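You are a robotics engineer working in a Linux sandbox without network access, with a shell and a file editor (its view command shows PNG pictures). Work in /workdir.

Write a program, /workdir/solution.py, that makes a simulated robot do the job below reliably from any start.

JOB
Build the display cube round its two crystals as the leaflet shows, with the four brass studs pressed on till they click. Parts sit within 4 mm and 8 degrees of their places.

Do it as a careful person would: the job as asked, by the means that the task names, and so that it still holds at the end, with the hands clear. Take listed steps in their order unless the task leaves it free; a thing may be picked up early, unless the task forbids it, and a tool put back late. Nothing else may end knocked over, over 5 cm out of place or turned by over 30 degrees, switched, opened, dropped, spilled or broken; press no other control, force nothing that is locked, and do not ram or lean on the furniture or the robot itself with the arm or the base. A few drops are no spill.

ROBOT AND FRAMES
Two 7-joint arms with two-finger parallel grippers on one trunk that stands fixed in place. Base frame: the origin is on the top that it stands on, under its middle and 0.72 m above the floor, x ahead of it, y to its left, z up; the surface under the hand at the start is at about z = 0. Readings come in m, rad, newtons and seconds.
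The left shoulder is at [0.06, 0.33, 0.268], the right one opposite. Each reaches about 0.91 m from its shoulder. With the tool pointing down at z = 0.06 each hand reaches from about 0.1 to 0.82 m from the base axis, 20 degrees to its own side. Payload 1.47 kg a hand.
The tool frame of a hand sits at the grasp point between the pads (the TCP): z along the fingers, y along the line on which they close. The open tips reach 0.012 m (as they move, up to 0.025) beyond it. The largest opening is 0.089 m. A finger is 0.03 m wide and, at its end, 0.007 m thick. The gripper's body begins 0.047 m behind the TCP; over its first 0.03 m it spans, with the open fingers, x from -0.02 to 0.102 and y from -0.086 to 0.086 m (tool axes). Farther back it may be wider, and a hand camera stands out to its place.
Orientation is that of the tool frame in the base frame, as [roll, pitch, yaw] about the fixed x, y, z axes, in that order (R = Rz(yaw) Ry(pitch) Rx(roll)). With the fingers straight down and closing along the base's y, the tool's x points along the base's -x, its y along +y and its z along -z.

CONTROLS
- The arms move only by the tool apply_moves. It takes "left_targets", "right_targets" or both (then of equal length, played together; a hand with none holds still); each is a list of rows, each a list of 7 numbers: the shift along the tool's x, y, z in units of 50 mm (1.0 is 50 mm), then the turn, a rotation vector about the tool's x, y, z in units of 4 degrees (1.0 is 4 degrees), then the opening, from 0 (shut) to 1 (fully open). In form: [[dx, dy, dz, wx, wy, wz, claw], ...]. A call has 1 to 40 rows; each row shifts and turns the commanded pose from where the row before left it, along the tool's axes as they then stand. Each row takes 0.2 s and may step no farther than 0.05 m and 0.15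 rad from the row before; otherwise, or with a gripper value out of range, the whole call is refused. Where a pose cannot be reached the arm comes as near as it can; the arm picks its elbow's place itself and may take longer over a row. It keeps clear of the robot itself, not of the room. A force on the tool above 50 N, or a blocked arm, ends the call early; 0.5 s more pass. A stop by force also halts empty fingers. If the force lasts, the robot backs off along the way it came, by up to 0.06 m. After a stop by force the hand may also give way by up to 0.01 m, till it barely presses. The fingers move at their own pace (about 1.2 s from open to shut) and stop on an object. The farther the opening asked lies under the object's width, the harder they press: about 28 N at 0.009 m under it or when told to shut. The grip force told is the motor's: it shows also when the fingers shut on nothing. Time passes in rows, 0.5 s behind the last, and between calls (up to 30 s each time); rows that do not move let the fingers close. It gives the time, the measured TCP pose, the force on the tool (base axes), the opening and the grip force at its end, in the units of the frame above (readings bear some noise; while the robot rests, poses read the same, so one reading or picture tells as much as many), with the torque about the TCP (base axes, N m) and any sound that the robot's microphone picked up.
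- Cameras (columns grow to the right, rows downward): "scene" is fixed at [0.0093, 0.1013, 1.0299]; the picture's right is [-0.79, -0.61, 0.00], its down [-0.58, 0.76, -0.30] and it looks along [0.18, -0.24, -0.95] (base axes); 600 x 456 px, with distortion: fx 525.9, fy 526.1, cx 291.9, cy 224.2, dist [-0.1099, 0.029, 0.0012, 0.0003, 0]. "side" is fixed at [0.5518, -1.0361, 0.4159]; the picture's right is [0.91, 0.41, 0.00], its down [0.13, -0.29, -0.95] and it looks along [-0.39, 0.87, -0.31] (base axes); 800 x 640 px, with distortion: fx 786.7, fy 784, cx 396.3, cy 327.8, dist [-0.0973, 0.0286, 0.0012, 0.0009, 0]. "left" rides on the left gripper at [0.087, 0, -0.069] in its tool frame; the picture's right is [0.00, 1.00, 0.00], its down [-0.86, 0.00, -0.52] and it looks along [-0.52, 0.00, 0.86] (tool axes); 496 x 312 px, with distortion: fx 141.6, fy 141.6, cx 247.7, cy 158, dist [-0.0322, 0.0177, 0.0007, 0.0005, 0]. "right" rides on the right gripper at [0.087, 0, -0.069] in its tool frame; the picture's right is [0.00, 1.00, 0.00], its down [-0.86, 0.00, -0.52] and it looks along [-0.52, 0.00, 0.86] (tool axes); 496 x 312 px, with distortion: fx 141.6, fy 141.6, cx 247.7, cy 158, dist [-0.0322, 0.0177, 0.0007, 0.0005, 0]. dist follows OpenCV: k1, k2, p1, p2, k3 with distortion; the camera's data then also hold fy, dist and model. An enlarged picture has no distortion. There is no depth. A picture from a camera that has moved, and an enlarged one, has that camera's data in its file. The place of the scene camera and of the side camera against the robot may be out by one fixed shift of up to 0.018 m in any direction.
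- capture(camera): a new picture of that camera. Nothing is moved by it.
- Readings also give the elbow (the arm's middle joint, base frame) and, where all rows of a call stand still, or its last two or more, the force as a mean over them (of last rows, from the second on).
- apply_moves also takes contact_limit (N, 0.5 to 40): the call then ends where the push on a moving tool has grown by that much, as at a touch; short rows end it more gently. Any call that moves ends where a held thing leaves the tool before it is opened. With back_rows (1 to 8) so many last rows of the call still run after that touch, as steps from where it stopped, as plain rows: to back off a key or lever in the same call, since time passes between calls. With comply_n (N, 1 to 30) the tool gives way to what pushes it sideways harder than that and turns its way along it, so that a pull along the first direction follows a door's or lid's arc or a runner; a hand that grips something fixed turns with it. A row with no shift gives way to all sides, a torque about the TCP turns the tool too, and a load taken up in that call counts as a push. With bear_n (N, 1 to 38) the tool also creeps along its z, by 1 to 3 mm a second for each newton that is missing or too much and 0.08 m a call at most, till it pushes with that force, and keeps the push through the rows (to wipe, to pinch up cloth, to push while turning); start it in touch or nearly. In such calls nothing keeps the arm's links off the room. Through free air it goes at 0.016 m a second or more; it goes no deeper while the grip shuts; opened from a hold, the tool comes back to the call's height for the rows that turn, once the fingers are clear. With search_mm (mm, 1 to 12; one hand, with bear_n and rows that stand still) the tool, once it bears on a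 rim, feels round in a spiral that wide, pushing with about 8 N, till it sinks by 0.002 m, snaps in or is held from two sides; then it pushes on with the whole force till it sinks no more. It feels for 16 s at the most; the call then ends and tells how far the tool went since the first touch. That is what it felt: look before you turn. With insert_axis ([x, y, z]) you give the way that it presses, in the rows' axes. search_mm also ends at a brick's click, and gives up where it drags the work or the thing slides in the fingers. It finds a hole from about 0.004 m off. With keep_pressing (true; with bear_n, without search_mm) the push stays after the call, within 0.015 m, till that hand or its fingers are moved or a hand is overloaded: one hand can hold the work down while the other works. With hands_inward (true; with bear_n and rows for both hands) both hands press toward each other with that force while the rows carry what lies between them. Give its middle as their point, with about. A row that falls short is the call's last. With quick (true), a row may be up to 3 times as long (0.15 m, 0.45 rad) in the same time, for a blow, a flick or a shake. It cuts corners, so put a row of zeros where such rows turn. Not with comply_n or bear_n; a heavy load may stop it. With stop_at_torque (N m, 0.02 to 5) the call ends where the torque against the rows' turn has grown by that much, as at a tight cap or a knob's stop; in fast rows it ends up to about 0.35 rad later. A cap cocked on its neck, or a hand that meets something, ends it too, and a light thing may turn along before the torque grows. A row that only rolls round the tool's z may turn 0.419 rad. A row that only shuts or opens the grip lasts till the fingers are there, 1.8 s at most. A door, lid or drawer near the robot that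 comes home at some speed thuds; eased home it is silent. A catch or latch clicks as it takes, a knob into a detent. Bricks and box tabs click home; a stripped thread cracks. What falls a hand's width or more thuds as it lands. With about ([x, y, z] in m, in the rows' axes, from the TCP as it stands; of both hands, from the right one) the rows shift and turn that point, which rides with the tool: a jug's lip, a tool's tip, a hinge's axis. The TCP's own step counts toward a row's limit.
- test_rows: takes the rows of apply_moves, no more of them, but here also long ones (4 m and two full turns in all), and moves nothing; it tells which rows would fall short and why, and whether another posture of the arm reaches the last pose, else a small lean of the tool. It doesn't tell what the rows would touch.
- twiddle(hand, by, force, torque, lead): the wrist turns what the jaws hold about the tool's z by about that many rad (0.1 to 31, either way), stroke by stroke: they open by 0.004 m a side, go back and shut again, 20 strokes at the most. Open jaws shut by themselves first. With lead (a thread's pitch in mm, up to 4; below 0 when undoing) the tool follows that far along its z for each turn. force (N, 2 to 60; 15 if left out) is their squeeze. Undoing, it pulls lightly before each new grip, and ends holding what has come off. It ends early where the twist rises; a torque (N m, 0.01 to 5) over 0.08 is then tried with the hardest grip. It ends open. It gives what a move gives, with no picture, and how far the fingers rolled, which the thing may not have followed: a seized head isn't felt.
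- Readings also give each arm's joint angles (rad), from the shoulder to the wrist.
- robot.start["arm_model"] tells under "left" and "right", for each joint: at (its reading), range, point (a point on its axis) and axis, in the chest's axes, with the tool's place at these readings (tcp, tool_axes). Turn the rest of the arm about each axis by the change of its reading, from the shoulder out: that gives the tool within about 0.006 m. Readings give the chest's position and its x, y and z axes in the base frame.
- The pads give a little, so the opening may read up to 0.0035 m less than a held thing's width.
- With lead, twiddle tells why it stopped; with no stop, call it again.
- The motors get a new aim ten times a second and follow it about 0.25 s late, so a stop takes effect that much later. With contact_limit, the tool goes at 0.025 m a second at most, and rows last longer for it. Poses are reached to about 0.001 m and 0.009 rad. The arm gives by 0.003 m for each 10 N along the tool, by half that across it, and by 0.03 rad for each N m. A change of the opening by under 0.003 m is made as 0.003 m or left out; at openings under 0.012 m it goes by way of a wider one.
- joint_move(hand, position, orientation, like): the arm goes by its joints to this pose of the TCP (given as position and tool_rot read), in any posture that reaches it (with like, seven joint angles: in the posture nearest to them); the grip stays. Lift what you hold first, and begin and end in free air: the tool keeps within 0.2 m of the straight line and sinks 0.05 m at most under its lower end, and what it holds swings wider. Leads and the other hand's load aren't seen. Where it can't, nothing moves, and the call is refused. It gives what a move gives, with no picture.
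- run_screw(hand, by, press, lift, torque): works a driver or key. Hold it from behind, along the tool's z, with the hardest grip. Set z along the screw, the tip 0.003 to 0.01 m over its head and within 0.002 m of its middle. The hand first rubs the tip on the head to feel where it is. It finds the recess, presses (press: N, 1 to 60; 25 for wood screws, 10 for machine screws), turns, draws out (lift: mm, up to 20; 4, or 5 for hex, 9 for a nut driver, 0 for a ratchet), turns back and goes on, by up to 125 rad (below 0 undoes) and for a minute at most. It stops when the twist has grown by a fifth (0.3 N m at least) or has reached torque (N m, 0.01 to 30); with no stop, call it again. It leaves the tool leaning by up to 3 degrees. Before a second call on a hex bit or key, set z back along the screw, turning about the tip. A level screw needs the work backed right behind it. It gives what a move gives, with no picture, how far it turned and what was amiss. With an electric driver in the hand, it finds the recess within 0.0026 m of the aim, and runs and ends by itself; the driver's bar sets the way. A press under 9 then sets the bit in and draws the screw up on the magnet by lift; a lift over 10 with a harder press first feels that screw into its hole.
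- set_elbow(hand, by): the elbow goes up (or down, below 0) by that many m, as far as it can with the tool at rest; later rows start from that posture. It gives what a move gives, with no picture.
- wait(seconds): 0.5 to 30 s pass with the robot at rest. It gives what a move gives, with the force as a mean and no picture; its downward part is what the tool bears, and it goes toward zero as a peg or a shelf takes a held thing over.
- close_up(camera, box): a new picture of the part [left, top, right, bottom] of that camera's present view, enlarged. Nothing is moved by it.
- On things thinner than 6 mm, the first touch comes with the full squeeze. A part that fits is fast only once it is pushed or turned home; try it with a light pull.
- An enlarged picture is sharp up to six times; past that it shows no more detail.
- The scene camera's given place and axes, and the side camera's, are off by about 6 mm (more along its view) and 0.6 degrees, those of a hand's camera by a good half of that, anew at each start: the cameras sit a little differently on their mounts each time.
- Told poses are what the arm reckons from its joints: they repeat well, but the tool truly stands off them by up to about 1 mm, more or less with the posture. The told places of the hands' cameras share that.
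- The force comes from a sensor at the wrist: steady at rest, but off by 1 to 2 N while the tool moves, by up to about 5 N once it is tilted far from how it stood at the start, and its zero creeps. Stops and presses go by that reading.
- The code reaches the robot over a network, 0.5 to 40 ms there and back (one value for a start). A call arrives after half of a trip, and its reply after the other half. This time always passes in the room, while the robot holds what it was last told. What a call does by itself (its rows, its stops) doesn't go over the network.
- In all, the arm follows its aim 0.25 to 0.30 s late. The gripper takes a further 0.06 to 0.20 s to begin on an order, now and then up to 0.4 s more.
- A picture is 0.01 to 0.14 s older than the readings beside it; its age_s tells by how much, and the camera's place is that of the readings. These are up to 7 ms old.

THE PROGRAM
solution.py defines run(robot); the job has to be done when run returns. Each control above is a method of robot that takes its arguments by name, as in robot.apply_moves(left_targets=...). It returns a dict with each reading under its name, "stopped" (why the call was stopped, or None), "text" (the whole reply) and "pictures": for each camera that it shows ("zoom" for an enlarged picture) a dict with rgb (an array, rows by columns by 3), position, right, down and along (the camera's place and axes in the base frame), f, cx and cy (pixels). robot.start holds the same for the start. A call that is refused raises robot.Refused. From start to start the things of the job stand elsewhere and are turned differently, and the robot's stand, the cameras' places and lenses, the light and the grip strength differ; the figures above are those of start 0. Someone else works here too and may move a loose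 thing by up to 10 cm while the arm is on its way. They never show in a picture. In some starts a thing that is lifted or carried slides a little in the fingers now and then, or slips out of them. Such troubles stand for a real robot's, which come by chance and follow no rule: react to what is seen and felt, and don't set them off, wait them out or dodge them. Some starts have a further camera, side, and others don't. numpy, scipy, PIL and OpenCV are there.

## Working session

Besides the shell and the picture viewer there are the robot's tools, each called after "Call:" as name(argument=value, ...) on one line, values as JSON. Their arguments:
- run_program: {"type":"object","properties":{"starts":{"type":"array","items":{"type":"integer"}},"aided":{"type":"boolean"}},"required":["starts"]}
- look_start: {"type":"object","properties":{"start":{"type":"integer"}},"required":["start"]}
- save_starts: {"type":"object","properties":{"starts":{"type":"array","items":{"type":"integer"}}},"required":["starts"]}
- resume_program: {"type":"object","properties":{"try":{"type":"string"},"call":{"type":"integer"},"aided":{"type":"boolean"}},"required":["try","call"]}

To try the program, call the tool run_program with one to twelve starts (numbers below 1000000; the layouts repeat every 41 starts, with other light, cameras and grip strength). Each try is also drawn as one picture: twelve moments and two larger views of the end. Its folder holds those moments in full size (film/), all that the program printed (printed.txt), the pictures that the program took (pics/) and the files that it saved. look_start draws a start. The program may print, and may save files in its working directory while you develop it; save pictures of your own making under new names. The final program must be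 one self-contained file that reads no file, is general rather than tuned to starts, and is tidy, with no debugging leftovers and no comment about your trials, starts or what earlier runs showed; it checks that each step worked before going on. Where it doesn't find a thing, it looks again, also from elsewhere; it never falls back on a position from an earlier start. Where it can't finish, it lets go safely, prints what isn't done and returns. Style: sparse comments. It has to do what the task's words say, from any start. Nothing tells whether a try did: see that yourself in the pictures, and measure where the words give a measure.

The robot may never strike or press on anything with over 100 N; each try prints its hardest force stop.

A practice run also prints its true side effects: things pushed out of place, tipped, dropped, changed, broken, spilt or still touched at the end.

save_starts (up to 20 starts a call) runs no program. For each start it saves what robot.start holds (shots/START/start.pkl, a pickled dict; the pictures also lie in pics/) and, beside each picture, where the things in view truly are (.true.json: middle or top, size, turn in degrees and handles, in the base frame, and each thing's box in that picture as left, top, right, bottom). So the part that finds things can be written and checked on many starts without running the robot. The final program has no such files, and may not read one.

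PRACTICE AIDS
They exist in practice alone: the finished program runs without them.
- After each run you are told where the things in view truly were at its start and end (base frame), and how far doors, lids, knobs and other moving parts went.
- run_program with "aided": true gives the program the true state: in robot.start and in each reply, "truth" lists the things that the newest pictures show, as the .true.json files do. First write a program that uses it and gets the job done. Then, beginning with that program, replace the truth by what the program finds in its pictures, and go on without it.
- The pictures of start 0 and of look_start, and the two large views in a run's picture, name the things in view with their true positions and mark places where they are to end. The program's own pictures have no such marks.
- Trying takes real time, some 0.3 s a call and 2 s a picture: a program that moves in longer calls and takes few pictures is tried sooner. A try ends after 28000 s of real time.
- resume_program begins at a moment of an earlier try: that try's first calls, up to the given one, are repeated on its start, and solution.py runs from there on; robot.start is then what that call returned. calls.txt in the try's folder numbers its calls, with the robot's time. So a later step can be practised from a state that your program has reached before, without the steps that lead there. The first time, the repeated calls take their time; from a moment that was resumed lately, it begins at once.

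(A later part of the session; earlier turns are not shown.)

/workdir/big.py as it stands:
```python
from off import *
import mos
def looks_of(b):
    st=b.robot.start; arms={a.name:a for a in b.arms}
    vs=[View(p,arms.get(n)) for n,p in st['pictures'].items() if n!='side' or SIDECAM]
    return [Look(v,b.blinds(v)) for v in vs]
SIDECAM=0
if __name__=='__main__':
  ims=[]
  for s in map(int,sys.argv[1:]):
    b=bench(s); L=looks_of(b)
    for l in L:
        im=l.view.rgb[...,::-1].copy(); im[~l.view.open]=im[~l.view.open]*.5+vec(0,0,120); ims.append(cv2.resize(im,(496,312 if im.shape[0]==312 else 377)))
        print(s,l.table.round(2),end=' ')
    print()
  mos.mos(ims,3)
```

```bash
cd /workdir; cat src/g_see.py src/h_move.py src/hh_find.py src/old_stub.py
```

```text
# ---------------------------------------------------------------- finding things in pictures

CELL = .005
GRID = np.stack(np.meshgrid(np.arange(-.25, 1.0, CELL), np.arange(-1.0, 1.0, CELL), [0.0]), -1)[:, :, 0]
TABLE = vec(.06, -.15, 4.7)
TINTS = {  # red, blue and brightness against the table's, and their spreads
    PLINTH: ((-.1, .17, -.6), (.07, .08, .45)), RACK: ((.16, -.22, .3), (.07, .11, .45)),
    TOP: ((-.17, .11, .3), (.06, .07, .45)), SHEET: ((-.075, .11, .28), (.04, .05, .3))}


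def hidden(eye, points, balls):
    """Which points lie behind any of the balls, seen from eye."""
    rays, centres = (points - eye).astype(np.float32), (balls[:, :3] - eye).astype(np.float32)
    along = unit(rays) @ centres.T
    aside = (centres ** 2).sum(1) - along ** 2
    return ((along > 0) & (along < norm(rays)[:, None] + balls[:, 3]) & (aside < balls[:, 3] ** 2)).any(1)


def in_sight(view, points, balls):
    eye = view.T[:3, 3]
    seen = ~hidden(eye, points, balls)
    for solid, T in gripper_screens(view):
        seen &= ~solid.hides(put(inv(T), points), put(inv(T), eye))
    return seen


class Look:
    """A picture, where the robot leaves it open, and its colours against the table's."""

    def __init__(self, view, balls, table=None):
        self.view = view
        w, h = view.size.astype(int)
        uv = np.stack(np.meshgrid(np.arange(1.5, w, 4), np.arange(1.5, h, 4)), -1)
        ground = view.on_level(uv, 0.0)
        seen = in_sight(view, ground, balls).reshape(uv.shape[:2]).astype(np.uint8)
        view.open = cv2.resize(cv2.erode(seen, np.ones((3, 3))), (w, h), interpolation=cv2.INTER_NEAREST) > 0
        tone = np.dstack([*view.chroma(), np.log(cv2.GaussianBlur(view.layer("bright"), (0, 0), .7) + 14)])
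        if table is None:
            near = (norm((ground[:, :2] - [.22, 0]) / [.24, .6]) < 1) & (seen.ravel() > 0)
            samples = cv2.resize(tone, seen.shape[::-1], interpolation=cv2.INTER_AREA).reshape(-1, 3)[near]
            table = np.median(np.vstack([samples, TABLE]), 0)
            for width in (.07, .05, .04):
                alike = samples[norm(samples[:, :2] - table[:2]) < width]
                table = np.median(alike, 0) if len(alike) > 20 else table
        self.table, self.tone = table, (tone - table).astype(np.float32)

    def likeness(self, centre, spread):
        return np.exp(-.25 * (((self.tone - centre) / spread) ** 2).sum(-1) ** 1.5).astype(np.float32)

    def from_above(self, image, z):
        uv = self.view.pixels(GRID + z * UP).astype(np.float32)
        return cv2.remap(image * self.view.open, uv[..., 0], uv[..., 1], cv2.INTER_LINEAR)


def patches(kind):
    """Level oblongs (z, size x, size y, middle y, weight) that show the kind's colour, or the table round it."""
    if kind is SHEET:
        found = [(0, .42, .04, -.12, -1.5)]
        for z in (.02, .06, .11, .18):
            y = put(LEAFLET, [0, z / LEAFLET[2, 1], 0])[1]
            found += [(z, .42, .025, y, 2), (z, .5, .025, y, -1)]
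        return found
    x, y, *_ = kind.body[0]
    return [({PLINTH: FLOOR, RACK: RACK_FLOOR, TOP: GLASS}[kind], *patch)
            for patch in ((x, y, 0, 2), (x + .05, y + .05, 0, -1))]


def scan(kind, looks, allowed, count=4):
    """The poses on the table at which the pictures show most of the kind's colour and least round it."""
    shapes = patches(kind)
    evidence = [look.likeness(*TINTS[kind]) - look.likeness(0, (.045, .055, .5)) for look in looks]
    maps = {}
    for z in {s[0] for s in shapes}:
        seen = sum(look.from_above(np.ones_like(e), z) for look, e in zip(looks, evidence))
        maps[z] = sum(look.from_above(e, z) for look, e in zip(looks, evidence)) / np.maximum(seen, 1)
    reach = int((kind.radius + .05) / CELL)
    cells = np.stack(np.meshgrid(*[np.arange(-reach, reach + 1) * CELL] * 2), -1)
    yaws = np.radians(np.arange(-165, -14, 5) if kind is SHEET else np.arange(0, 180, 5))
    scores = []
    for yaw in yaws:
        local = cells @ rz(yaw)[:2, :2]
        kernels = {z: sum(w * (np.abs(local - [0, y]) < vec(sx, sy) / 2).all(-1)
                          for level, sx, sy, y, w in shapes if level == z).astype(np.float32) for z in maps}
        scores.append(sum(cv2.filter2D(maps[z], -1, k, borderType=cv2.BORDER_CONSTANT) for z, k in kernels.items())
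                      / sum(np.abs(k).sum() for k in kernels.values()))
    best, turn = np.where(allowed, np.max(scores, 0), -1), np.argmax(scores, 0)
    found = []
    for _ in range(count):
        k = np.unravel_index(best.argmax(), best.shape)
        found.append((best[k], flat(*GRID[k][:2], yaws[turn[k]])))
        best[norm(GRID - GRID[k]) < .05] = -1
    return found


# ---------------------------------------------------------------- moving about

def round_about(points, margin):
    return np.vstack([points + d for d in margin * np.vstack([np.eye(3)[:2], -np.eye(3)[:2]])])


class Mover(Bench):
    def space(self, arm, margin):
        load = None
        if arm.load:
            load = arm.load.part.kind.balls()
            load[:, :3] = put(arm.load.pose, load[:, :3])
        return Space(arm, self.obstacles(arm.load and arm.load.part), load=load, margin=margin)

    def travel(self, arm, posture):
        """Takes the arm, with what it holds, to this posture by a clear route."""
        for _ in range(4):
            path = (self.space(arm, .012).route(arm.q, posture, self.rng)
                    or self.space(arm, .006).route(arm.q, posture, self.rng))
            if path is None:
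                break
            if arm.swing(path):
                return
            if arm.load and not arm.holding():
                raise Trouble(f"the {arm.load.part.kind.name} slipped out")
        raise Trouble(f"the {arm.name} arm finds no way")

    def make_room(self, arm):
        rest = self.resting(arm.other)
        if np.abs(arm.other.q - rest).max() > .2:
            if Space(arm.other, []).room(rest)[0] < .01:
                self.travel(arm, self.resting(arm))
            self.travel(arm.other, rest)

    def calibrate(self, arm):
        """Finds how the hand's camera sits on its mount, by looking at the plinth from several sides."""
        plinth = self.the(PLINTH)
        self.make_room(arm)
        arm.grip(MAX_GAP)
        space = Space(arm, self.obstacles(), margin=.012)
        stations = []
        for k in range(6):
            tilt, back = ((0, vec(.05, 0, .085)), (.6, vec(0, 0, .15)))[k % 2]
            turns = [down(k * np.pi / 3 + d, tilt) for d in (0, .3, -.3)]
            goals = [frame(plinth.at + (RIM + rise) * UP - R @ back, R) for rise in (0, .04) for R in turns]
            found = space.postures(goals, stations[-1] if stations else arm.q)
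            stations += [min(found, key=lambda f: f[2] + .1 * f[0])[1]] if found else []
        if len(stations) < 4:
            return
        sights, known = [], plinth.pose
        for posture in sorted(stations, key=lambda q: q[6]):
            self.travel(arm, posture)
            view = arm.zoom(round_about(plinth.corners(), .005))
            _, pose = sweep(PLINTH.shape, [view], plinth.pose, .021, .003, np.radians([-4, 0, 4]))
            pose, quality = fit(PLINTH.shape, [view], pose, (.01, .01, .006, .01, .01, .05),
                                (.006, .004, .003, .002, .001))
            snap("cal", view, (PLINTH.shape, pose))  # DEBUG
            log("cal", arm.name, mm(pose), round(quality, 2))  # DEBUG
            if quality < .7:
                raise Lost(plinth)
            sights.append((view, match(PLINTH.shape, view, pose, .001)))
            plinth.pose = flat(*pose[:2, 3], yaw_of(pose))
        spread = vec(.004, .004, .004, .008, .008, .008, .01, .01, .001, .002, .002, .05)

        def errors(x):
            pose, mount = plinth.pose @ nudge(x[6:] * spread[6:]), nudge(x[:6] * spread[:6])
            return np.concatenate([.3 * x] + [.3 * misfit(v, pose, m, v.told @ mount) for v, m in sights])

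        best = least_squares(errors, np.zeros(12), loss="soft_l1", f_scale=.5)
        log("mount", best.x * spread * 1e3, np.median(np.abs(best.fun)) / .3, np.percentile(np.abs(best.fun), 90) / .3)  # DEBUG
        if np.percentile(np.abs(best.fun), 85) > .3 * 1.6:
            raise Lost(plinth)
        arm.mount = best.x[:6] * spread[:6]
        seen = plinth.pose @ nudge(best.x[6:] * spread[6:])
        shift = seen[:3, 3] - known[:3, 3]
        if not self.builders or norm(shift) > .005:
            shift[:2] = 0
        arm.bias = arm.bias + shift
        arm.T, arm.aim = moved(arm.T, -shift), moved(arm.aim, -shift)
        plinth.pose = flat(*(seen[:3, 3] - shift)[:2], yaw_of(seen))
        log("bias", arm.bias * 1e3, mm(plinth.pose))  # DEBUG
        self.builders.append(arm)


# ---------------------------------------------------------------- looking round

class Finder(Mover):
    def look(self, view, table=None):
        return Look(view, self.blinds(view), table)

    def first_look(self):
        """Finds the leaflet, which marks out the work place."""
        looks = [self.look(View(self.robot.start["pictures"][a.name], a)) for a in self.arms]
        looks.append(self.look(View(self.robot.start["pictures"]["scene"])))
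        ahead = norm((GRID[..., :2] - [.3, 0]) / [.4, .8]) < 1
        plinth = scan(PLINTH, looks, ahead, 1)[0][1]
        found = [sweep(SHEET.shape, [look.view for look in looks], pose, (.1, .03), .01, np.radians(range(-8, 9, 2)))
                 for _, pose in scan(SHEET, looks, ahead & (norm(GRID - plinth[:3, 3]) < .6), 3)]
        self.parts.append(Part(SHEET, max(found, key=lambda f: f[0])[1]))

    def in_view(self, view, cells, posture=None):
        """Which of these places on the table the camera shows well."""
        eye = view.T[:3, 3]
        seen = view.inside(view.pixels(cells), 8) & (norm(cells - eye) < 1.6 * eye[2])
        seen &= in_sight(view, cells, self.blinds(view, posture) + [0, 0, 0, .012])
        for part in self.parts:
            if part.kind.height > .06 and not any(arm.load and arm.load.part is part for arm in self.arms):
                seen &= ~part.kind.shape.bulk.hides(put(inv(part.pose), cells), put(inv(part.pose), eye))
        return seen

    def next_outlook(self, cells, wanted):
        """The arm and posture whose camera shows most of what is wanted."""
        sheet, best = self.the(SHEET).pose, (0.0, None, None)
        for arm in self.arms:
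            spots = [put(sheet, [x, y, .38]) for x in np.arange(-.3, .5, .13) for y in (-.24, -.36, -.48, -.6)]
            spots = [p for p in spots if .18 < norm(p[:2] - arm.kin.shoulder[:2]) < .56]
            turns = [down(yaw_of(sheet) + k * np.pi / 2, .8) for k in range(4)]
            goals = [frame(p - R @ arm.eye[:3, 3], R) for p in spots for R in turns]
            tried = set()
            for i, q, cost in self.space(arm, .02).postures(goals, arm.q):
                if i not in tried:
                    tried.add(i)
                    gain = wanted @ self.in_view(arm.camera_at(goals[i]), cells, q) / (1.5 + cost)
                    best = max(best, (gain, arm, q), key=lambda b: b[0])
        return best[1:]

    def look_round(self):
        """Pictures of the work place, from one outlook after another."""
        x, y = np.meshgrid(np.arange(-.42, .56, .025), np.arange(-.68, -.04, .025))
        cells = put(self.the(SHEET).pose, np.c_[x.ravel(), y.ravel(), np.full(x.size, .005)])
        cells = cells[np.min([distance(b, cells) for b in self.stand + self.the(SHEET).blocks()], 0) > 0]
        wanted = np.where(cells[:, 0] > -.02, 1.0, .2)
        for _ in range(8):
            arm, posture = self.next_outlook(cells, wanted)
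            self.travel(arm, posture)
            whole = self.look(arm.view())
            seen = self.in_view(whole.view, cells)
            uv, looks = whole.view.pixels(cells), []
            size = whole.view.size * .36
            for corner in np.stack(np.meshgrid(*[[0, .32, .64]] * 2), -1).reshape(-1, 2) * whole.view.size:
                inside = seen & ((uv > corner + 2) & (uv < corner + size - 2)).all(1)
                if wanted @ inside > .03 * (wanted @ seen):
                    looks.append(self.look(arm.view([*map(float, corner), *map(float, corner + size)]), whole.table))
                    wanted[inside] *= .15
                    log("  tile", corner, inside.sum())  # DEBUG
            log("outlook", arm.name, mm(whole.view.T), len(looks), (wanted > .5).sum(), arm.reply["time"])  # DEBUG
            yield whole, looks


class Finder(Mover):
    def survey(self):
        NAMES={'cube plinth':PLINTH,'tall crystal':TALL,'squat crystal':SQUAT,'mirror pane':MIRROR,'side pane':SIDE,'chrome clip':CLIP,'top pane':TOP,'brass stud':STUD,'display cube leaflet':SHEET,'pane holder':RACK}
        P=self.parts; th=self.robot.start['truth']
        th=[t for v in th.values() for t in v] if isinstance(th,dict) else th
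        for t in th:
            k=NAMES.get(t['name'])
            if k is None or any(p.kind is k and norm(p.at[:2]-t['centre'][:2])<.005 for p in P): continue
            P.append(Part(k,flat(*t['centre'][:2],np.radians(t['yaw'])+(np.pi/2 if k is MIRROR else 0),t['foot_top_z'][0])))
        if not self.the(RACK):
            m=self.the(MIRROR); d=m.pose[:3,0]*np.sign(m.pose[:3,0]@(m.at-self.the(SIDE).at)); c=m.at-.1*d
            P.append(Part(RACK,flat(c[0],c[1],yaw_of(m.pose)+np.pi/2)))
        log(len(P),'parts')
        close_up=self.robot.close_up; robot=self.robot
        class Spy:
            Refused=robot.Refused; start=robot.start; last_truth=[]
            def __getattr__(s,n): return getattr(robot,n)
            def close_up(s,**k):
                r=close_up(**k); TRUTH[0]=r.get('truth',[]); return r
        self.robot=Spy()
        for a in self.arms: a.robot=self.robot
        if not self.the(SHEET): P.append(Part(SHEET,flat(.58,(self.the(RACK).at[1]+self.the(TOP).at[1])/2,-np.pi/2)))
        self.NAMES=NAMES

    def find_again(self,part):
        th=self.robot.capture(camera='scene')['truth']+[t for a in self.arms for t in self.robot.capture(camera=a.name)['truth']]
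        c=[t for t in th if self.NAMES.get(t['name']) is part.kind and not any(p is not part and p.kind is part.kind and norm(p.at[:2]-t['centre'][:2])<.01 for p in self.parts)]
        log('again',mm(part.pose),c[0]['centre'],c[0]['yaw'],c[0]['tilt'])
        t=c[0]
        if t['tilt']>10: raise Trouble('tipped')
        part.pose=flat(*t['centre'][:2],np.radians(t['yaw'])+(np.pi/2 if part.kind is MIRROR else 0),t['foot_top_z'][0])
```

```bash
cd /workdir; cat src/i_job.py; cat off.py dev.py mos.py lg.sh slides.py
```

```text
# ---------------------------------------------------------------- the job

class Load:
    def __init__(self, part, way, pose):
        self.part, self.way, self.pose = part, way, pose
        self.across = 1 if way.grip.yaw == ALONG else 0  # the part's axis along which the fingers close


class Place:
    """Where one part belongs: on the part of another place, or midway between several."""

    def __init__(self, kind, bases, offset):
        self.kind, self.bases, self.offset, self.part = kind, bases, offset, None

    def pose(self):
        poses = [base.part.pose @ self.offset for base in self.bases]
        at = np.array([T[:3, 3] for T in poses])
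        if len(poses) == 1:
            return flat(*at[0, :2], yaw_of(poses[0]), at[0, 2])
        along = at[2:].mean(0) - at[:2].mean(0)
        return flat(*at.mean(0)[:2], np.arctan2(along[1], along[0]), at[:, 2].mean())


class Job(Finder):
    def __init__(self, robot):
        super().__init__(robot)
        self.ground = ground = Place(PLINTH, [], None)
        sides = [Place(SIDE, [ground], flat(x, 0, 0, FLOOR)) for x in (-SIDE_X, SIDE_X)]
        clips = [Place(CLIP, [side], flat(0, y, 0, PANE_HEIGHT)) for side in sides for y in (-TAB_Y, TAB_Y)]
        self.places = [Place(TALL, [ground], flat(-RING_X, RING_Y, 0, FLOOR)),
                       Place(SQUAT, [ground], flat(RING_X, RING_Y, 0, FLOOR)),
                       Place(MIRROR, [ground], flat(0, BACK_Y, np.pi / 2, FLOOR)), *sides, *clips,
                       Place(TOP, clips, flat(0, 0, 0, CLIP_BODY)),
                       *[Place(STUD, [clip], flat(0, 0, 0, CLIP_BODY + GLASS)) for clip in clips]]

    def screens(self, arm, without=None):
        found = [(s, p.pose) for p in self.parts if p.placed and p is not without for s in p.kind.shape.solids]
        if arm.load and arm.load.part is not without:
            found += [(s, arm.T @ arm.load.pose) for s in arm.load.part.kind.shape.solids]
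        return found

    def sight(self, arm, part, reach, turns=(0.0,)):
        """Measures a loose part from where the hand is."""
        kind = part.kind
        view = arm.zoom(round_about(part.corners(), reach))
        score, pose = sweep(kind.shape, [view], part.pose, reach, .001, turns)
        lean = .02 if kind.upright_pane else 1e-4
        pose, quality = fit(kind.shape, [view], pose, (.003, .003, 1e-5, 1e-4, lean, 1e-4 if kind.round else .06))
        snap("sight " + kind.name, view, (kind.shape, pose))  # DEBUG
        log("  sight", kind.name, mm(pose), "was", mm(part.pose), round(score, 2), round(quality, 2), terr(kind, pose))  # DEBUG
        if quality < .45:
            raise Lost(part)
        part.pose = pose

    def check_load(self, arm):
        """Looks whether the part has slid in the fingers, and if so how far."""
        load = arm.load
        view = arm.view(load.box)
        kind, side, pose = load.part.kind, load.across, arm.T @ load.pose
        give = vec(.002, .002, .002, .003, .003, .003)
        give[side], give[3 + side] = .0005, .04
        still = fit(kind.shape, [view], pose, np.full(6, .0002), (.0007,))[1]
        seen, quality = fit(kind.shape, [view], pose, give)
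        snap("load " + kind.name, view, (kind.shape, pose))  # DEBUG
        log("  load", round(still, 2), mm(inv(pose) @ seen), round(quality, 2), arm.gap, terr(kind, pose))  # DEBUG

    def pick(self, part, target):
        """Takes the part up; gives the arm, and the spot where the part must first be set down, if any."""
        kind = part.kind
        for _ in range(5):
            way, spot = self.plan(part, target)
            arm = way.arm
            log("pick", kind.name, arm.name, way.tilt, way.grip.width, round(way.opening - way.grip.width, 3), "relay" if spot is not None else "", max(a.reply["time"] for a in self.arms))  # DEBUG
            self.make_room(arm)
            arm.grip(way.opening)
            self.travel(arm, way.posture)
            planned = part.pose
            turns = [0] if kind.round else np.radians(np.arange(-90, 90, 7.5) if kind is CLIP else [-4, -2, 0, 2, 4])
            self.sight(arm, part, .012, turns)
            if norm(planned[:3, 3] - part.at) < .004 and norm(turn_between(planned, part.pose)) < .08:
                break
        goal = part.pose @ way.tool
        arm.glide(moved(goal, way.away))
        if not arm.glide(goal, contact_limit=6):
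            log("  blocked", arm.reply["stopped"], arm.force, mm(inv(goal) @ arm.T))  # DEBUG
            arm.glide(moved(goal, way.away))
            raise Lost(part)
        arm.grip(0)
        if kind.round:
            part.pose = part.pose @ flat(0, 0, way.yaw - ACROSS)
        arm.load = Load(part, way, inv(arm.T) @ part.pose)
        log("  gap", arm.gap, arm.force, mm(inv(goal) @ arm.T))  # DEBUG
        if not arm.holding():
            arm.load = None
            arm.grip(way.opening)
            arm.glide(moved(goal, way.away))
            raise Lost(part)
        self.centre_load(arm)
        arm.glide(moved(goal, way.away), step=.012)
        log("  lifted", arm.gap, arm.force, arm.reply["stopped"])  # DEBUG
        self.confirm_hold(arm)
        return arm, spot

    def centre_load(self, arm):
        """The fingers square the part up and centre it; the picture tells where along them it lies."""
        load = arm.load
        kind, side = load.part.kind, load.across
        pose = load.pose.copy()
        pose[1, 3] = 0
        axis = pose[:3, side] * np.sign(pose[1, side])
        if load.way.grip.yaw is not None or kind.round:
            pose[:3, :3] = rot(np.cross(axis, [0, 1, 0])) @ pose[:3, :3]
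        load.box = arm.camera_at(arm.T).box_round(round_about(load.part.corners(), .008))
        view = arm.view(load.box)
        give = vec(.001, .001, 1e-5, 1e-4, 1e-4, 1e-4)
        give[side] = .0005
        seen, quality = fit(kind.shape, [view], arm.T @ pose, give)
        snap("grip " + kind.name, view, (kind.shape, seen))  # DEBUG
        log("  grip", mm(inv(arm.T @ pose) @ seen), round(quality, 2), terr(kind, seen))  # DEBUG
        load.pose = inv(arm.T) @ seen if quality > .45 else pose

    def confirm_hold(self, arm):
        if not arm.holding():
            part, arm.load = arm.load.part, None
            part.pose = flat(*arm.T[:2, 3])
            log("  DROPPED", mm(arm.T), arm.reply["text"].split("1.0]]")[-1])  # DEBUG
            raise Lost(part)

    def bring(self, arm, target, any_turn=False):
        """Carries the load to above its place; gives the part's turn there and the way out."""
        load = arm.load
        grip, part = load.way.grip, load.part
        yaws = self.yaws(None if any_turn else grip.yaw)
        way = (self.way(arm, part, target, grip, yaws, load.way.tilt)
               or self.way(arm, part, target, grip, yaws, load.way.tilt, tight=True))
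        if not way:
            raise Trouble(f"the {part.kind.name} can't be brought to its place")
        self.travel(arm, way.posture)
        self.confirm_hold(arm)
        return flat(0, 0, way.yaw - (ACROSS if part.kind.round else load.way.yaw)), way

    def let_go(self, arm, way):
        load = arm.load
        load.part.pose = arm.T @ load.pose
        arm.grip(way.opening)
        arm.load = None
        arm.glide(moved(arm.aim, way.away), step=.012)

    def set_down(self, arm, spot):
        turn, way = self.bring(arm, spot, any_turn=True)
        part = arm.load.part
        self.check_load(arm)
        goal = spot @ turn @ inv(arm.load.pose)
        arm.glide(moved(goal, .008 * UP))
        arm.glide(moved(goal, -.005 * UP), step=.002, contact_limit=3)
        log("  set down", mm(inv(spot @ turn) @ arm.T @ arm.load.pose), arm.force, arm.reply["stopped"])  # DEBUG
        self.let_go(arm, way)
        part.pose = flat(*part.at[:2], yaw_of(part.pose))

    def measure(self, arm, part, view, reach=0.0):
        """Measures the plinth, or a part that is already on it."""
        kind, screens, pose = part.kind, self.screens(arm, part), part.pose
        give = {PLINTH: (.001, .001, 1e-5, 1e-5, 1e-5, .005), SIDE: (.0005, .001, 1e-5, 1e-5, .015, .005),
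                CLIP: (.002, .002, 1e-5, 1e-5, 1e-5, .02), TOP: (.002, .002, .001, .005, .005, .01)
                }.get(kind, (.001, .001, .001, .01, .01, 1e-5 if kind.round else .01))
        pose, quality = fit(kind.shape, [view], pose, give, (.0015, .001, .0007), screens)
        if reach:
            _, start = sweep(kind.shape, [view], part.pose, reach, .001, screens=screens)
            other, merit = fit(kind.shape, [view], start, give, (.0015, .001, .0007), screens)
            if merit > quality + .12:
                pose, quality = other, merit
        snap("measure " + kind.name, view, (kind.shape, pose))  # DEBUG
        log("  measure", kind.name, mm(inv(self.the(PLINTH).pose) @ pose), round(quality, 2), terr(kind, pose))  # DEBUG
        if quality < .4:
            return False
        change = pose @ inv(part.pose)
        for p in self.parts:
            if p is part or (p.placed and kind is PLINTH):
                p.pose = change @ p.pose
        return True

    def fit_in(self, arm, place):
        part, plinth = arm.load.part, self.the(PLINTH)
        kind = part.kind
        turn, way = self.bring(arm, place.pose())
        if not self.measure(arm, plinth, arm.zoom(plinth.corners()), .006):
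            raise Lost(plinth)

        def goal(height):
            return moved(place.pose() @ turn @ inv(arm.load.pose), height * UP)

        def short():
            log("  at", mm(inv(place.pose() @ turn) @ arm.T @ arm.load.pose), arm.force, arm.gap, arm.reply["text"].split("1.0]]")[-1].replace("\n", "|").replace("the commanded pose","")[:200])  # DEBUG
            return (arm.T @ arm.load.pose)[2, 3] - place.pose()[2, 3]

        for attempt in range(3):
            arm.glide(goal(kind.depth + .018), step=.012)
            self.check_load(arm)
            view = arm.zoom(round_about(np.vstack([base.part.corners() for base in place.bases]), .005))
            for base in place.bases:
                self.measure(arm, base.part, view, .003)
            arm.glide(goal(kind.depth + .004), step=.006)
            arm.glide(goal(-.003), step=.002, contact_limit=4)
            self.confirm_hold(arm)
            short()
            arm.press(goal(0), 4)
            arm.press(goal(0), 8)
            if short() > .003 + (.002 if kind is STUD else 0):
                arm.feel_in(10)
            if short() < .002 + (.002 if kind is STUD else 0):
                break
            arm.glide(moved(arm.aim, .015 * UP), step=.005)
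        else:
            raise Trouble(f"the {kind.name} doesn't go in")
        arm.press(arm.T, 1)
        short()  # DEBUG
        self.let_go(arm, way)
        part.pose = moved(part.pose, (place.pose()[2, 3] - part.at[2]) * UP)
        part.placed, place.part = True, part
        self.measure(arm, part, arm.zoom(round_about(part.corners(), .01)), .003)
        if kind is STUD:
            self.click_home(arm, part)

    def click_home(self, arm, stud):
        """Presses the stud on with the shut fingertips."""
        R, above = arm.aim[:3, :3], arm.aim
        pose = frame(stud.at + STUD.height * UP - tip_of(0) * R[:, 2], R)
        arm.grip(0)
        arm.glide(moved(pose, .01 * UP))
        arm.glide(moved(pose, -.004 * UP), step=.002, contact_limit=4)
        log("  touch", mm(inv(pose) @ arm.T), arm.force)  # DEBUG
        for force in (7, 13, 19, 25, 31):
            arm.press(pose, force)
            log("  press", force, mm(inv(pose) @ arm.T), arm.force, arm.heard)  # DEBUG
            if arm.heard:
                break
        arm.press(pose, 1)
        log("  eased", mm(inv(pose) @ arm.T), arm.force, arm.heard)  # DEBUG
        arm.glide(above)
        arm.grip(.04)
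        self.measure(arm, stud, arm.zoom(round_about(stud.corners(), .01)), .003)

    def install(self, place):
        arm = next((a for a in self.arms if a.load), None)
        while arm is None:
            loose = [p for p in self.every(place.kind) if not p.placed]
            arm, spot = self.pick(min(loose, key=lambda p: norm(p.at - place.pose()[:3, 3])), place.pose())
            if spot is not None:
                self.set_down(arm, spot)
                arm = None
        self.fit_in(arm, place)

    def build(self):
        self.survey()
        self.ground.part = self.the(PLINTH)
        waiting = list(self.arms)
        for _ in range(12):
            try:
                while waiting:
                    self.calibrate(waiting[0])
                    waiting.pop(0)
                for place in self.places:
                    if place.part is None:
                        self.install(place)
                return
            except Lost as lost:
                log("LOST", lost)  # DEBUG
                self.find_again(lost.part)


def run(robot):
    try:
        Job(robot).build()
        print("done")
    except Trouble as trouble:
        print("not done:", trouble)
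import time,sys
from dev import *
import lib
from lib import *
class R: pass
NAMES={'cube plinth':PLINTH,'tall crystal':TALL,'squat crystal':SQUAT,'mirror pane':MIRROR,'side pane':SIDE,'chrome clip':CLIP,'top pane':TOP,'brass stud':STUD,'display cube leaflet':SHEET,'pane holder':RACK}
def true_parts(th):
    P=[]
    for t in th:
        k=NAMES.get(t['name'])
        if k is None or any(p.kind is k and norm(p.at[:2]-t['centre'][:2])<.005 for p in P): continue
        P.append(Part(k,flat(*t['centre'][:2],np.radians(t['yaw'])+(np.pi/2 if k is MIRROR else 0),t['foot_top_z'][0])))
    g=lambda k:[p for p in P if p.kind is k]
    if not g(RACK):
        m=g(MIRROR)[0]; d=m.pose[:3,0]*np.sign(m.pose[:3,0]@(m.at-g(SIDE)[0].at)); c=m.at-.1*d
        P.append(Part(RACK,flat(c[0],c[1],yaw_of(m.pose)+np.pi/2)))
    return P
def bench(s,cls=None):
    r=R(); r.start=start(s); b=(cls or Bench)(r); b.parts=true_parts(truth(s)); b.builders=list(b.arms)
    if not b.the(SHEET): b.parts.append(Part(SHEET,flat(.596,round((b.the(RACK).at[1]*.5+b.the(TOP).at[1]*.5)-.02,1),-np.pi/2)))
    return b
def places(b):
    P=b.the(PLINTH).pose
    o=[(TALL,flat(-RING_X,RING_Y,0,FLOOR)),(SQUAT,flat(RING_X,RING_Y,0,FLOOR)),(MIRROR,flat(0,BACK_Y,np.pi/2,FLOOR))]+[(SIDE,flat(x,0,0,FLOOR)) for x in(-SIDE_X,SIDE_X)]
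    o+=[(CLIP,flat(x,y,0,.118)) for x in(-SIDE_X,SIDE_X) for y in(-TAB_Y,TAB_Y)]+[(TOP,flat(0,0,0,.134))]+[(STUD,flat(x,y,0,.139)) for x in(-SIDE_X,SIDE_X) for y in(-TAB_Y,TAB_Y)]
    return [(k,P@T) for k,T in o]
if __name__=='__main__':
  for s in map(int,sys.argv[1:]):
    b=bench(s); t0=time.time(); out=[]
    for a in b.arms: a.q=b.resting(a)
    for k,T in places(b):
        p=[p for p in b.every(k) if not p.placed][0]
        try: w,spot=b.plan(p,T); tag=('' if spot is None else '*')+('!' if w.opening-w.grip.width<.01 else '')+('p' if w.grip in k.spare_grips else '')
        except Trouble: w=None
        out.append(f"{k.name[:2]}:{tag}{w.arm.name[0].upper()}{w.tilt if w.tilt else ''}" if w else f"{k.name[:2]}:FAIL{p.at[:2].round(3)}")
        p.pose,p.placed=T,True
    print(s,' '.join(out),'%.0fs'%(time.time()-t0),flush=True)
def kept(run,s,n,b):
    arms={a.name:a for a in b.arms}; out=[]
    for d,hand,table in pickle.load(open(f'/workdir/runs/{run:03d}_start{s}/look{n}.pkl','rb')):
        v=View.__new__(View); v.__dict__.update(d); v.cache={}; v.arm=arms.get(hand); op=v.open
        l=Look(v,vec([0,0,9,0]),table); v.open=op; out.append(l)
    return out
import pickle, numpy as np, json, cv2, glob
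def start(s): return pickle.load(open(f'/workdir/shots/{s}/start.pkl','rb'))
def truth(s):
    th={}
    for f in glob.glob(f'/workdir/shots/{s}/pics/*.true.json'):
        for t in json.load(open(f))['things']:
            th[(t['name'],tuple(t['centre']))]=t
    return list(th.values())
def proj(c,P):
    d=np.asarray(P,float)-c['position']; z=d@c['along']; x=d@c['right']/z; y=d@c['down']/z
    if 'dist' in c:
        k=c['dist']; r2=x*x+y*y; g=1+k[0]*r2+k[1]*r2*r2
        x,y=x*g+2*k[2]*x*y+k[3]*(r2+2*x*x), y*g+k[2]*(r2+2*y*y)+2*k[3]*x*y
    return np.stack([np.where(z>0,c['f']*x+c['cx'],-99), c.get('fy',c['f'])*y+c['cy']],-1)
def load(f):
    c={k:(np.array(v) if isinstance(v,list) else v) for k,v in json.load(open(f[:-4]+'.json')).items()}
    c['rgb']=cv2.imread(f)[...,::-1].copy(); return c
class FA:
    def __init__(s): s.mount=np.zeros(6); s.T=None; s.gap=None
def lv(f,arm=None,gap=None):
    import lib
    v=lib.View(load(f),arm)
    if gap is not None:
        v.gap=gap; v.tool=v.told@lib.inv(lib.frame((.087,0,-.069),lib.vec([0,1,0],[-.8563,0,-.5165],[-.5165,0,.8563]).T))
    return v
def draw(shape,v,pose,scale=1,screens=()):
    import lib
    im=cv2.resize(v.rgb[...,::-1],None,fx=scale,fy=scale,interpolation=cv2.INTER_CUBIC).copy()
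    k,uv,n=shape.shown(v,pose,screens)
    for p in uv: cv2.circle(im,tuple(int(x) for x in ((p+.5)*scale-.5)*16),12,(0,0,255),-1,cv2.LINE_AA,4)
    return im
def sv(run,n,arms={}):
    import lib
    d=pickle.load(open(glob.glob(f'/workdir/runs/{run:03d}*/s{n:03d}.pkl' if isinstance(run,int) else f'/workdir/runs/{run}/s{n:03d}.pkl')[0],'rb'))
    v=lib.View.__new__(lib.View); v.__dict__.update(d); v.cache={}; v.arm=None; v.open=d.get('open',np.ones(v.rgb.shape[:2],bool))
    if d['hand']:
        v.arm=arms.get(d['hand']) or FA()
        if d['hand'] not in arms: v.arm.mount=d['mount']
    return v
import cv2,glob,numpy as np,sys
def mos(files,cols,out='/tmp/m.png',w=None):
    ims=[cv2.imread(f) if isinstance(f,str) else f for f in files]
    if w: ims=[cv2.resize(i,(w,int(i.shape[0]*w/i.shape[1])),interpolation=cv2.INTER_AREA) for i in ims]
    H=max(i.shape[0] for i in ims);W=max(i.shape[1] for i in ims)
    rows=(len(ims)+cols-1)//cols
    M=np.zeros((rows*H,cols*W,3),np.uint8)
    for k,i in enumerate(ims):
        M[k//cols*H:k//cols*H+i.shape[0],k%cols*W:k%cols*W+i.shape[1]]=i
    cv2.imwrite(out,M)
if __name__=='__main__':
    mos(sys.argv[3:],int(sys.argv[1]),w=int(sys.argv[2]) or None)
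#!/bin/bash
sed -E 's/: the force on the tool changed.*//; s/stopped in row ([0-9]+) \((left|right) hand\)/stop\1/; s/-0\.0\b/0/g; s/\b0\.0\b/0/g; s/ +/ /g; s/\[ /[/g' /workdir/runs/$1/log.txt | cut -c1-${W:-170}
import re,sys,glob,numpy as np
for f in sorted(sum([glob.glob(f'runs/{p}*/log.txt') for p in sys.argv[1:]],[])):
    out=[];g=None;n=0
    for l in open(f):
        if l.startswith('pick'): name=' '.join(l.split()[1:3]); 
        m=re.search(r'TRUE\[(.*?)\] t(\d+)',l)
        if l.startswith('  grip') and m: g=np.array(m[1].split(),float); n+=1
        if l.startswith('  load') and m and g is not None:
            d=np.array(m[1].split(),float)-g
            if abs(d[2])>1.4 or int(m[2])>1 or np.hypot(*d[:2])>3.5: out.append(f'#{n} {name} {d.round(1)} t{m[2]}')
            g=None
        if 'DROPPED' in l: out.append(f'#{n} {name} DROP')
        if l.startswith('LOST'): out.append(f'#{n} '+l[9:20].strip())
    print(f[5:-8],n,'; '.join(out))
```

View /workdir/start0/pics/000_scene.png

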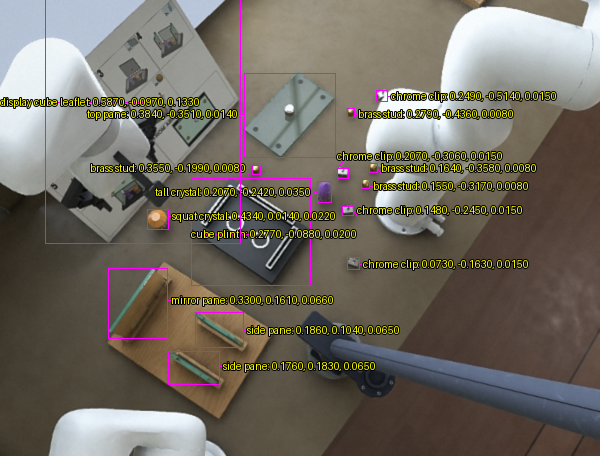

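```bash
cd /workdir; cat src/t5.py; cat big2.py; ls runs; ls runs/016_start1 | head -30; nproc
```

```text
def run(robot):
    import time
    f=Finder(robot); t=time.process_time(); f.first_look(); log(mm(f.the(SHEET).pose),time.process_time()-t)
    for n,(whole,looks) in enumerate(f.look_round()):
        keep('look%d'%n,[whole]+looks); log(time.process_time()-t)
        if n==3: break
from big import *
for s in map(int,sys.argv[1:]):
    b=bench(s); t0=time.time(); L=looks_of(b); out=[]; V=[l.view for l in L]
    for k in (PLINTH,SHEET,RACK,TOP):
        allowed=norm((GRID[...,:2]-[.3,0])/[.4,.8])<1
        f=scan(k,L,allowed); T=b.the(k).pose; p=f[0][1]
        if k is SHEET: sc,p=sweep(k.shape,V,p,(.14,.03),.01,np.radians(np.arange(-8,9,2)))
        else: sc,p=sweep(k.shape,V,p,.04,.005,np.radians([a+c for a in(-6,-3,0,3,6) for c in ((0,180) if k is PLINTH else (0,))]))
        p,q=fit(k.shape,V,p,(.01,.01,1e-5,1e-5,1e-5,.05),(.008,.005))
        out.append('%s %.2f %.2f %.2f %3.0f %4.0f'%(k.name[:2],f[0][0],sc,q,norm(p[:2,3]-T[:2,3])*1e3,np.degrees(wrap(yaw_of(p)-yaw_of(T),2*np.pi if k is PLINTH else np.pi))))
        if k is SHEET and not [t for t in truth(s) if t['name']=='display cube leaflet']: out[-1]+=str(p[:2,3].round(2))
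    print('%2d'%s,' | '.join(out),'%.0fs'%(time.time()-t0),flush=True)
003_start10
004_start10
005_start0
006_start0
007_start0
008_start0
009_start0
010_start22
011_start13
011_start2
011_start22
011_start8
012_start13
012_start2
012_start22
012_start8
013_start22
014_start22
015_start0
015_start3
015_start4
015_start5
015_start6
015_start8
016_start1
016_start11
016_start13
016_start15
016_start18
016_start21
016_start24
016_start29
016_start3
016_start36
016_start6
016_start7
calls.txt
film
film.png
log.txt
look0.pkl
look1.pkl
look2.pkl
look3.pkl
pics
printed.txt
solution.py
2
```

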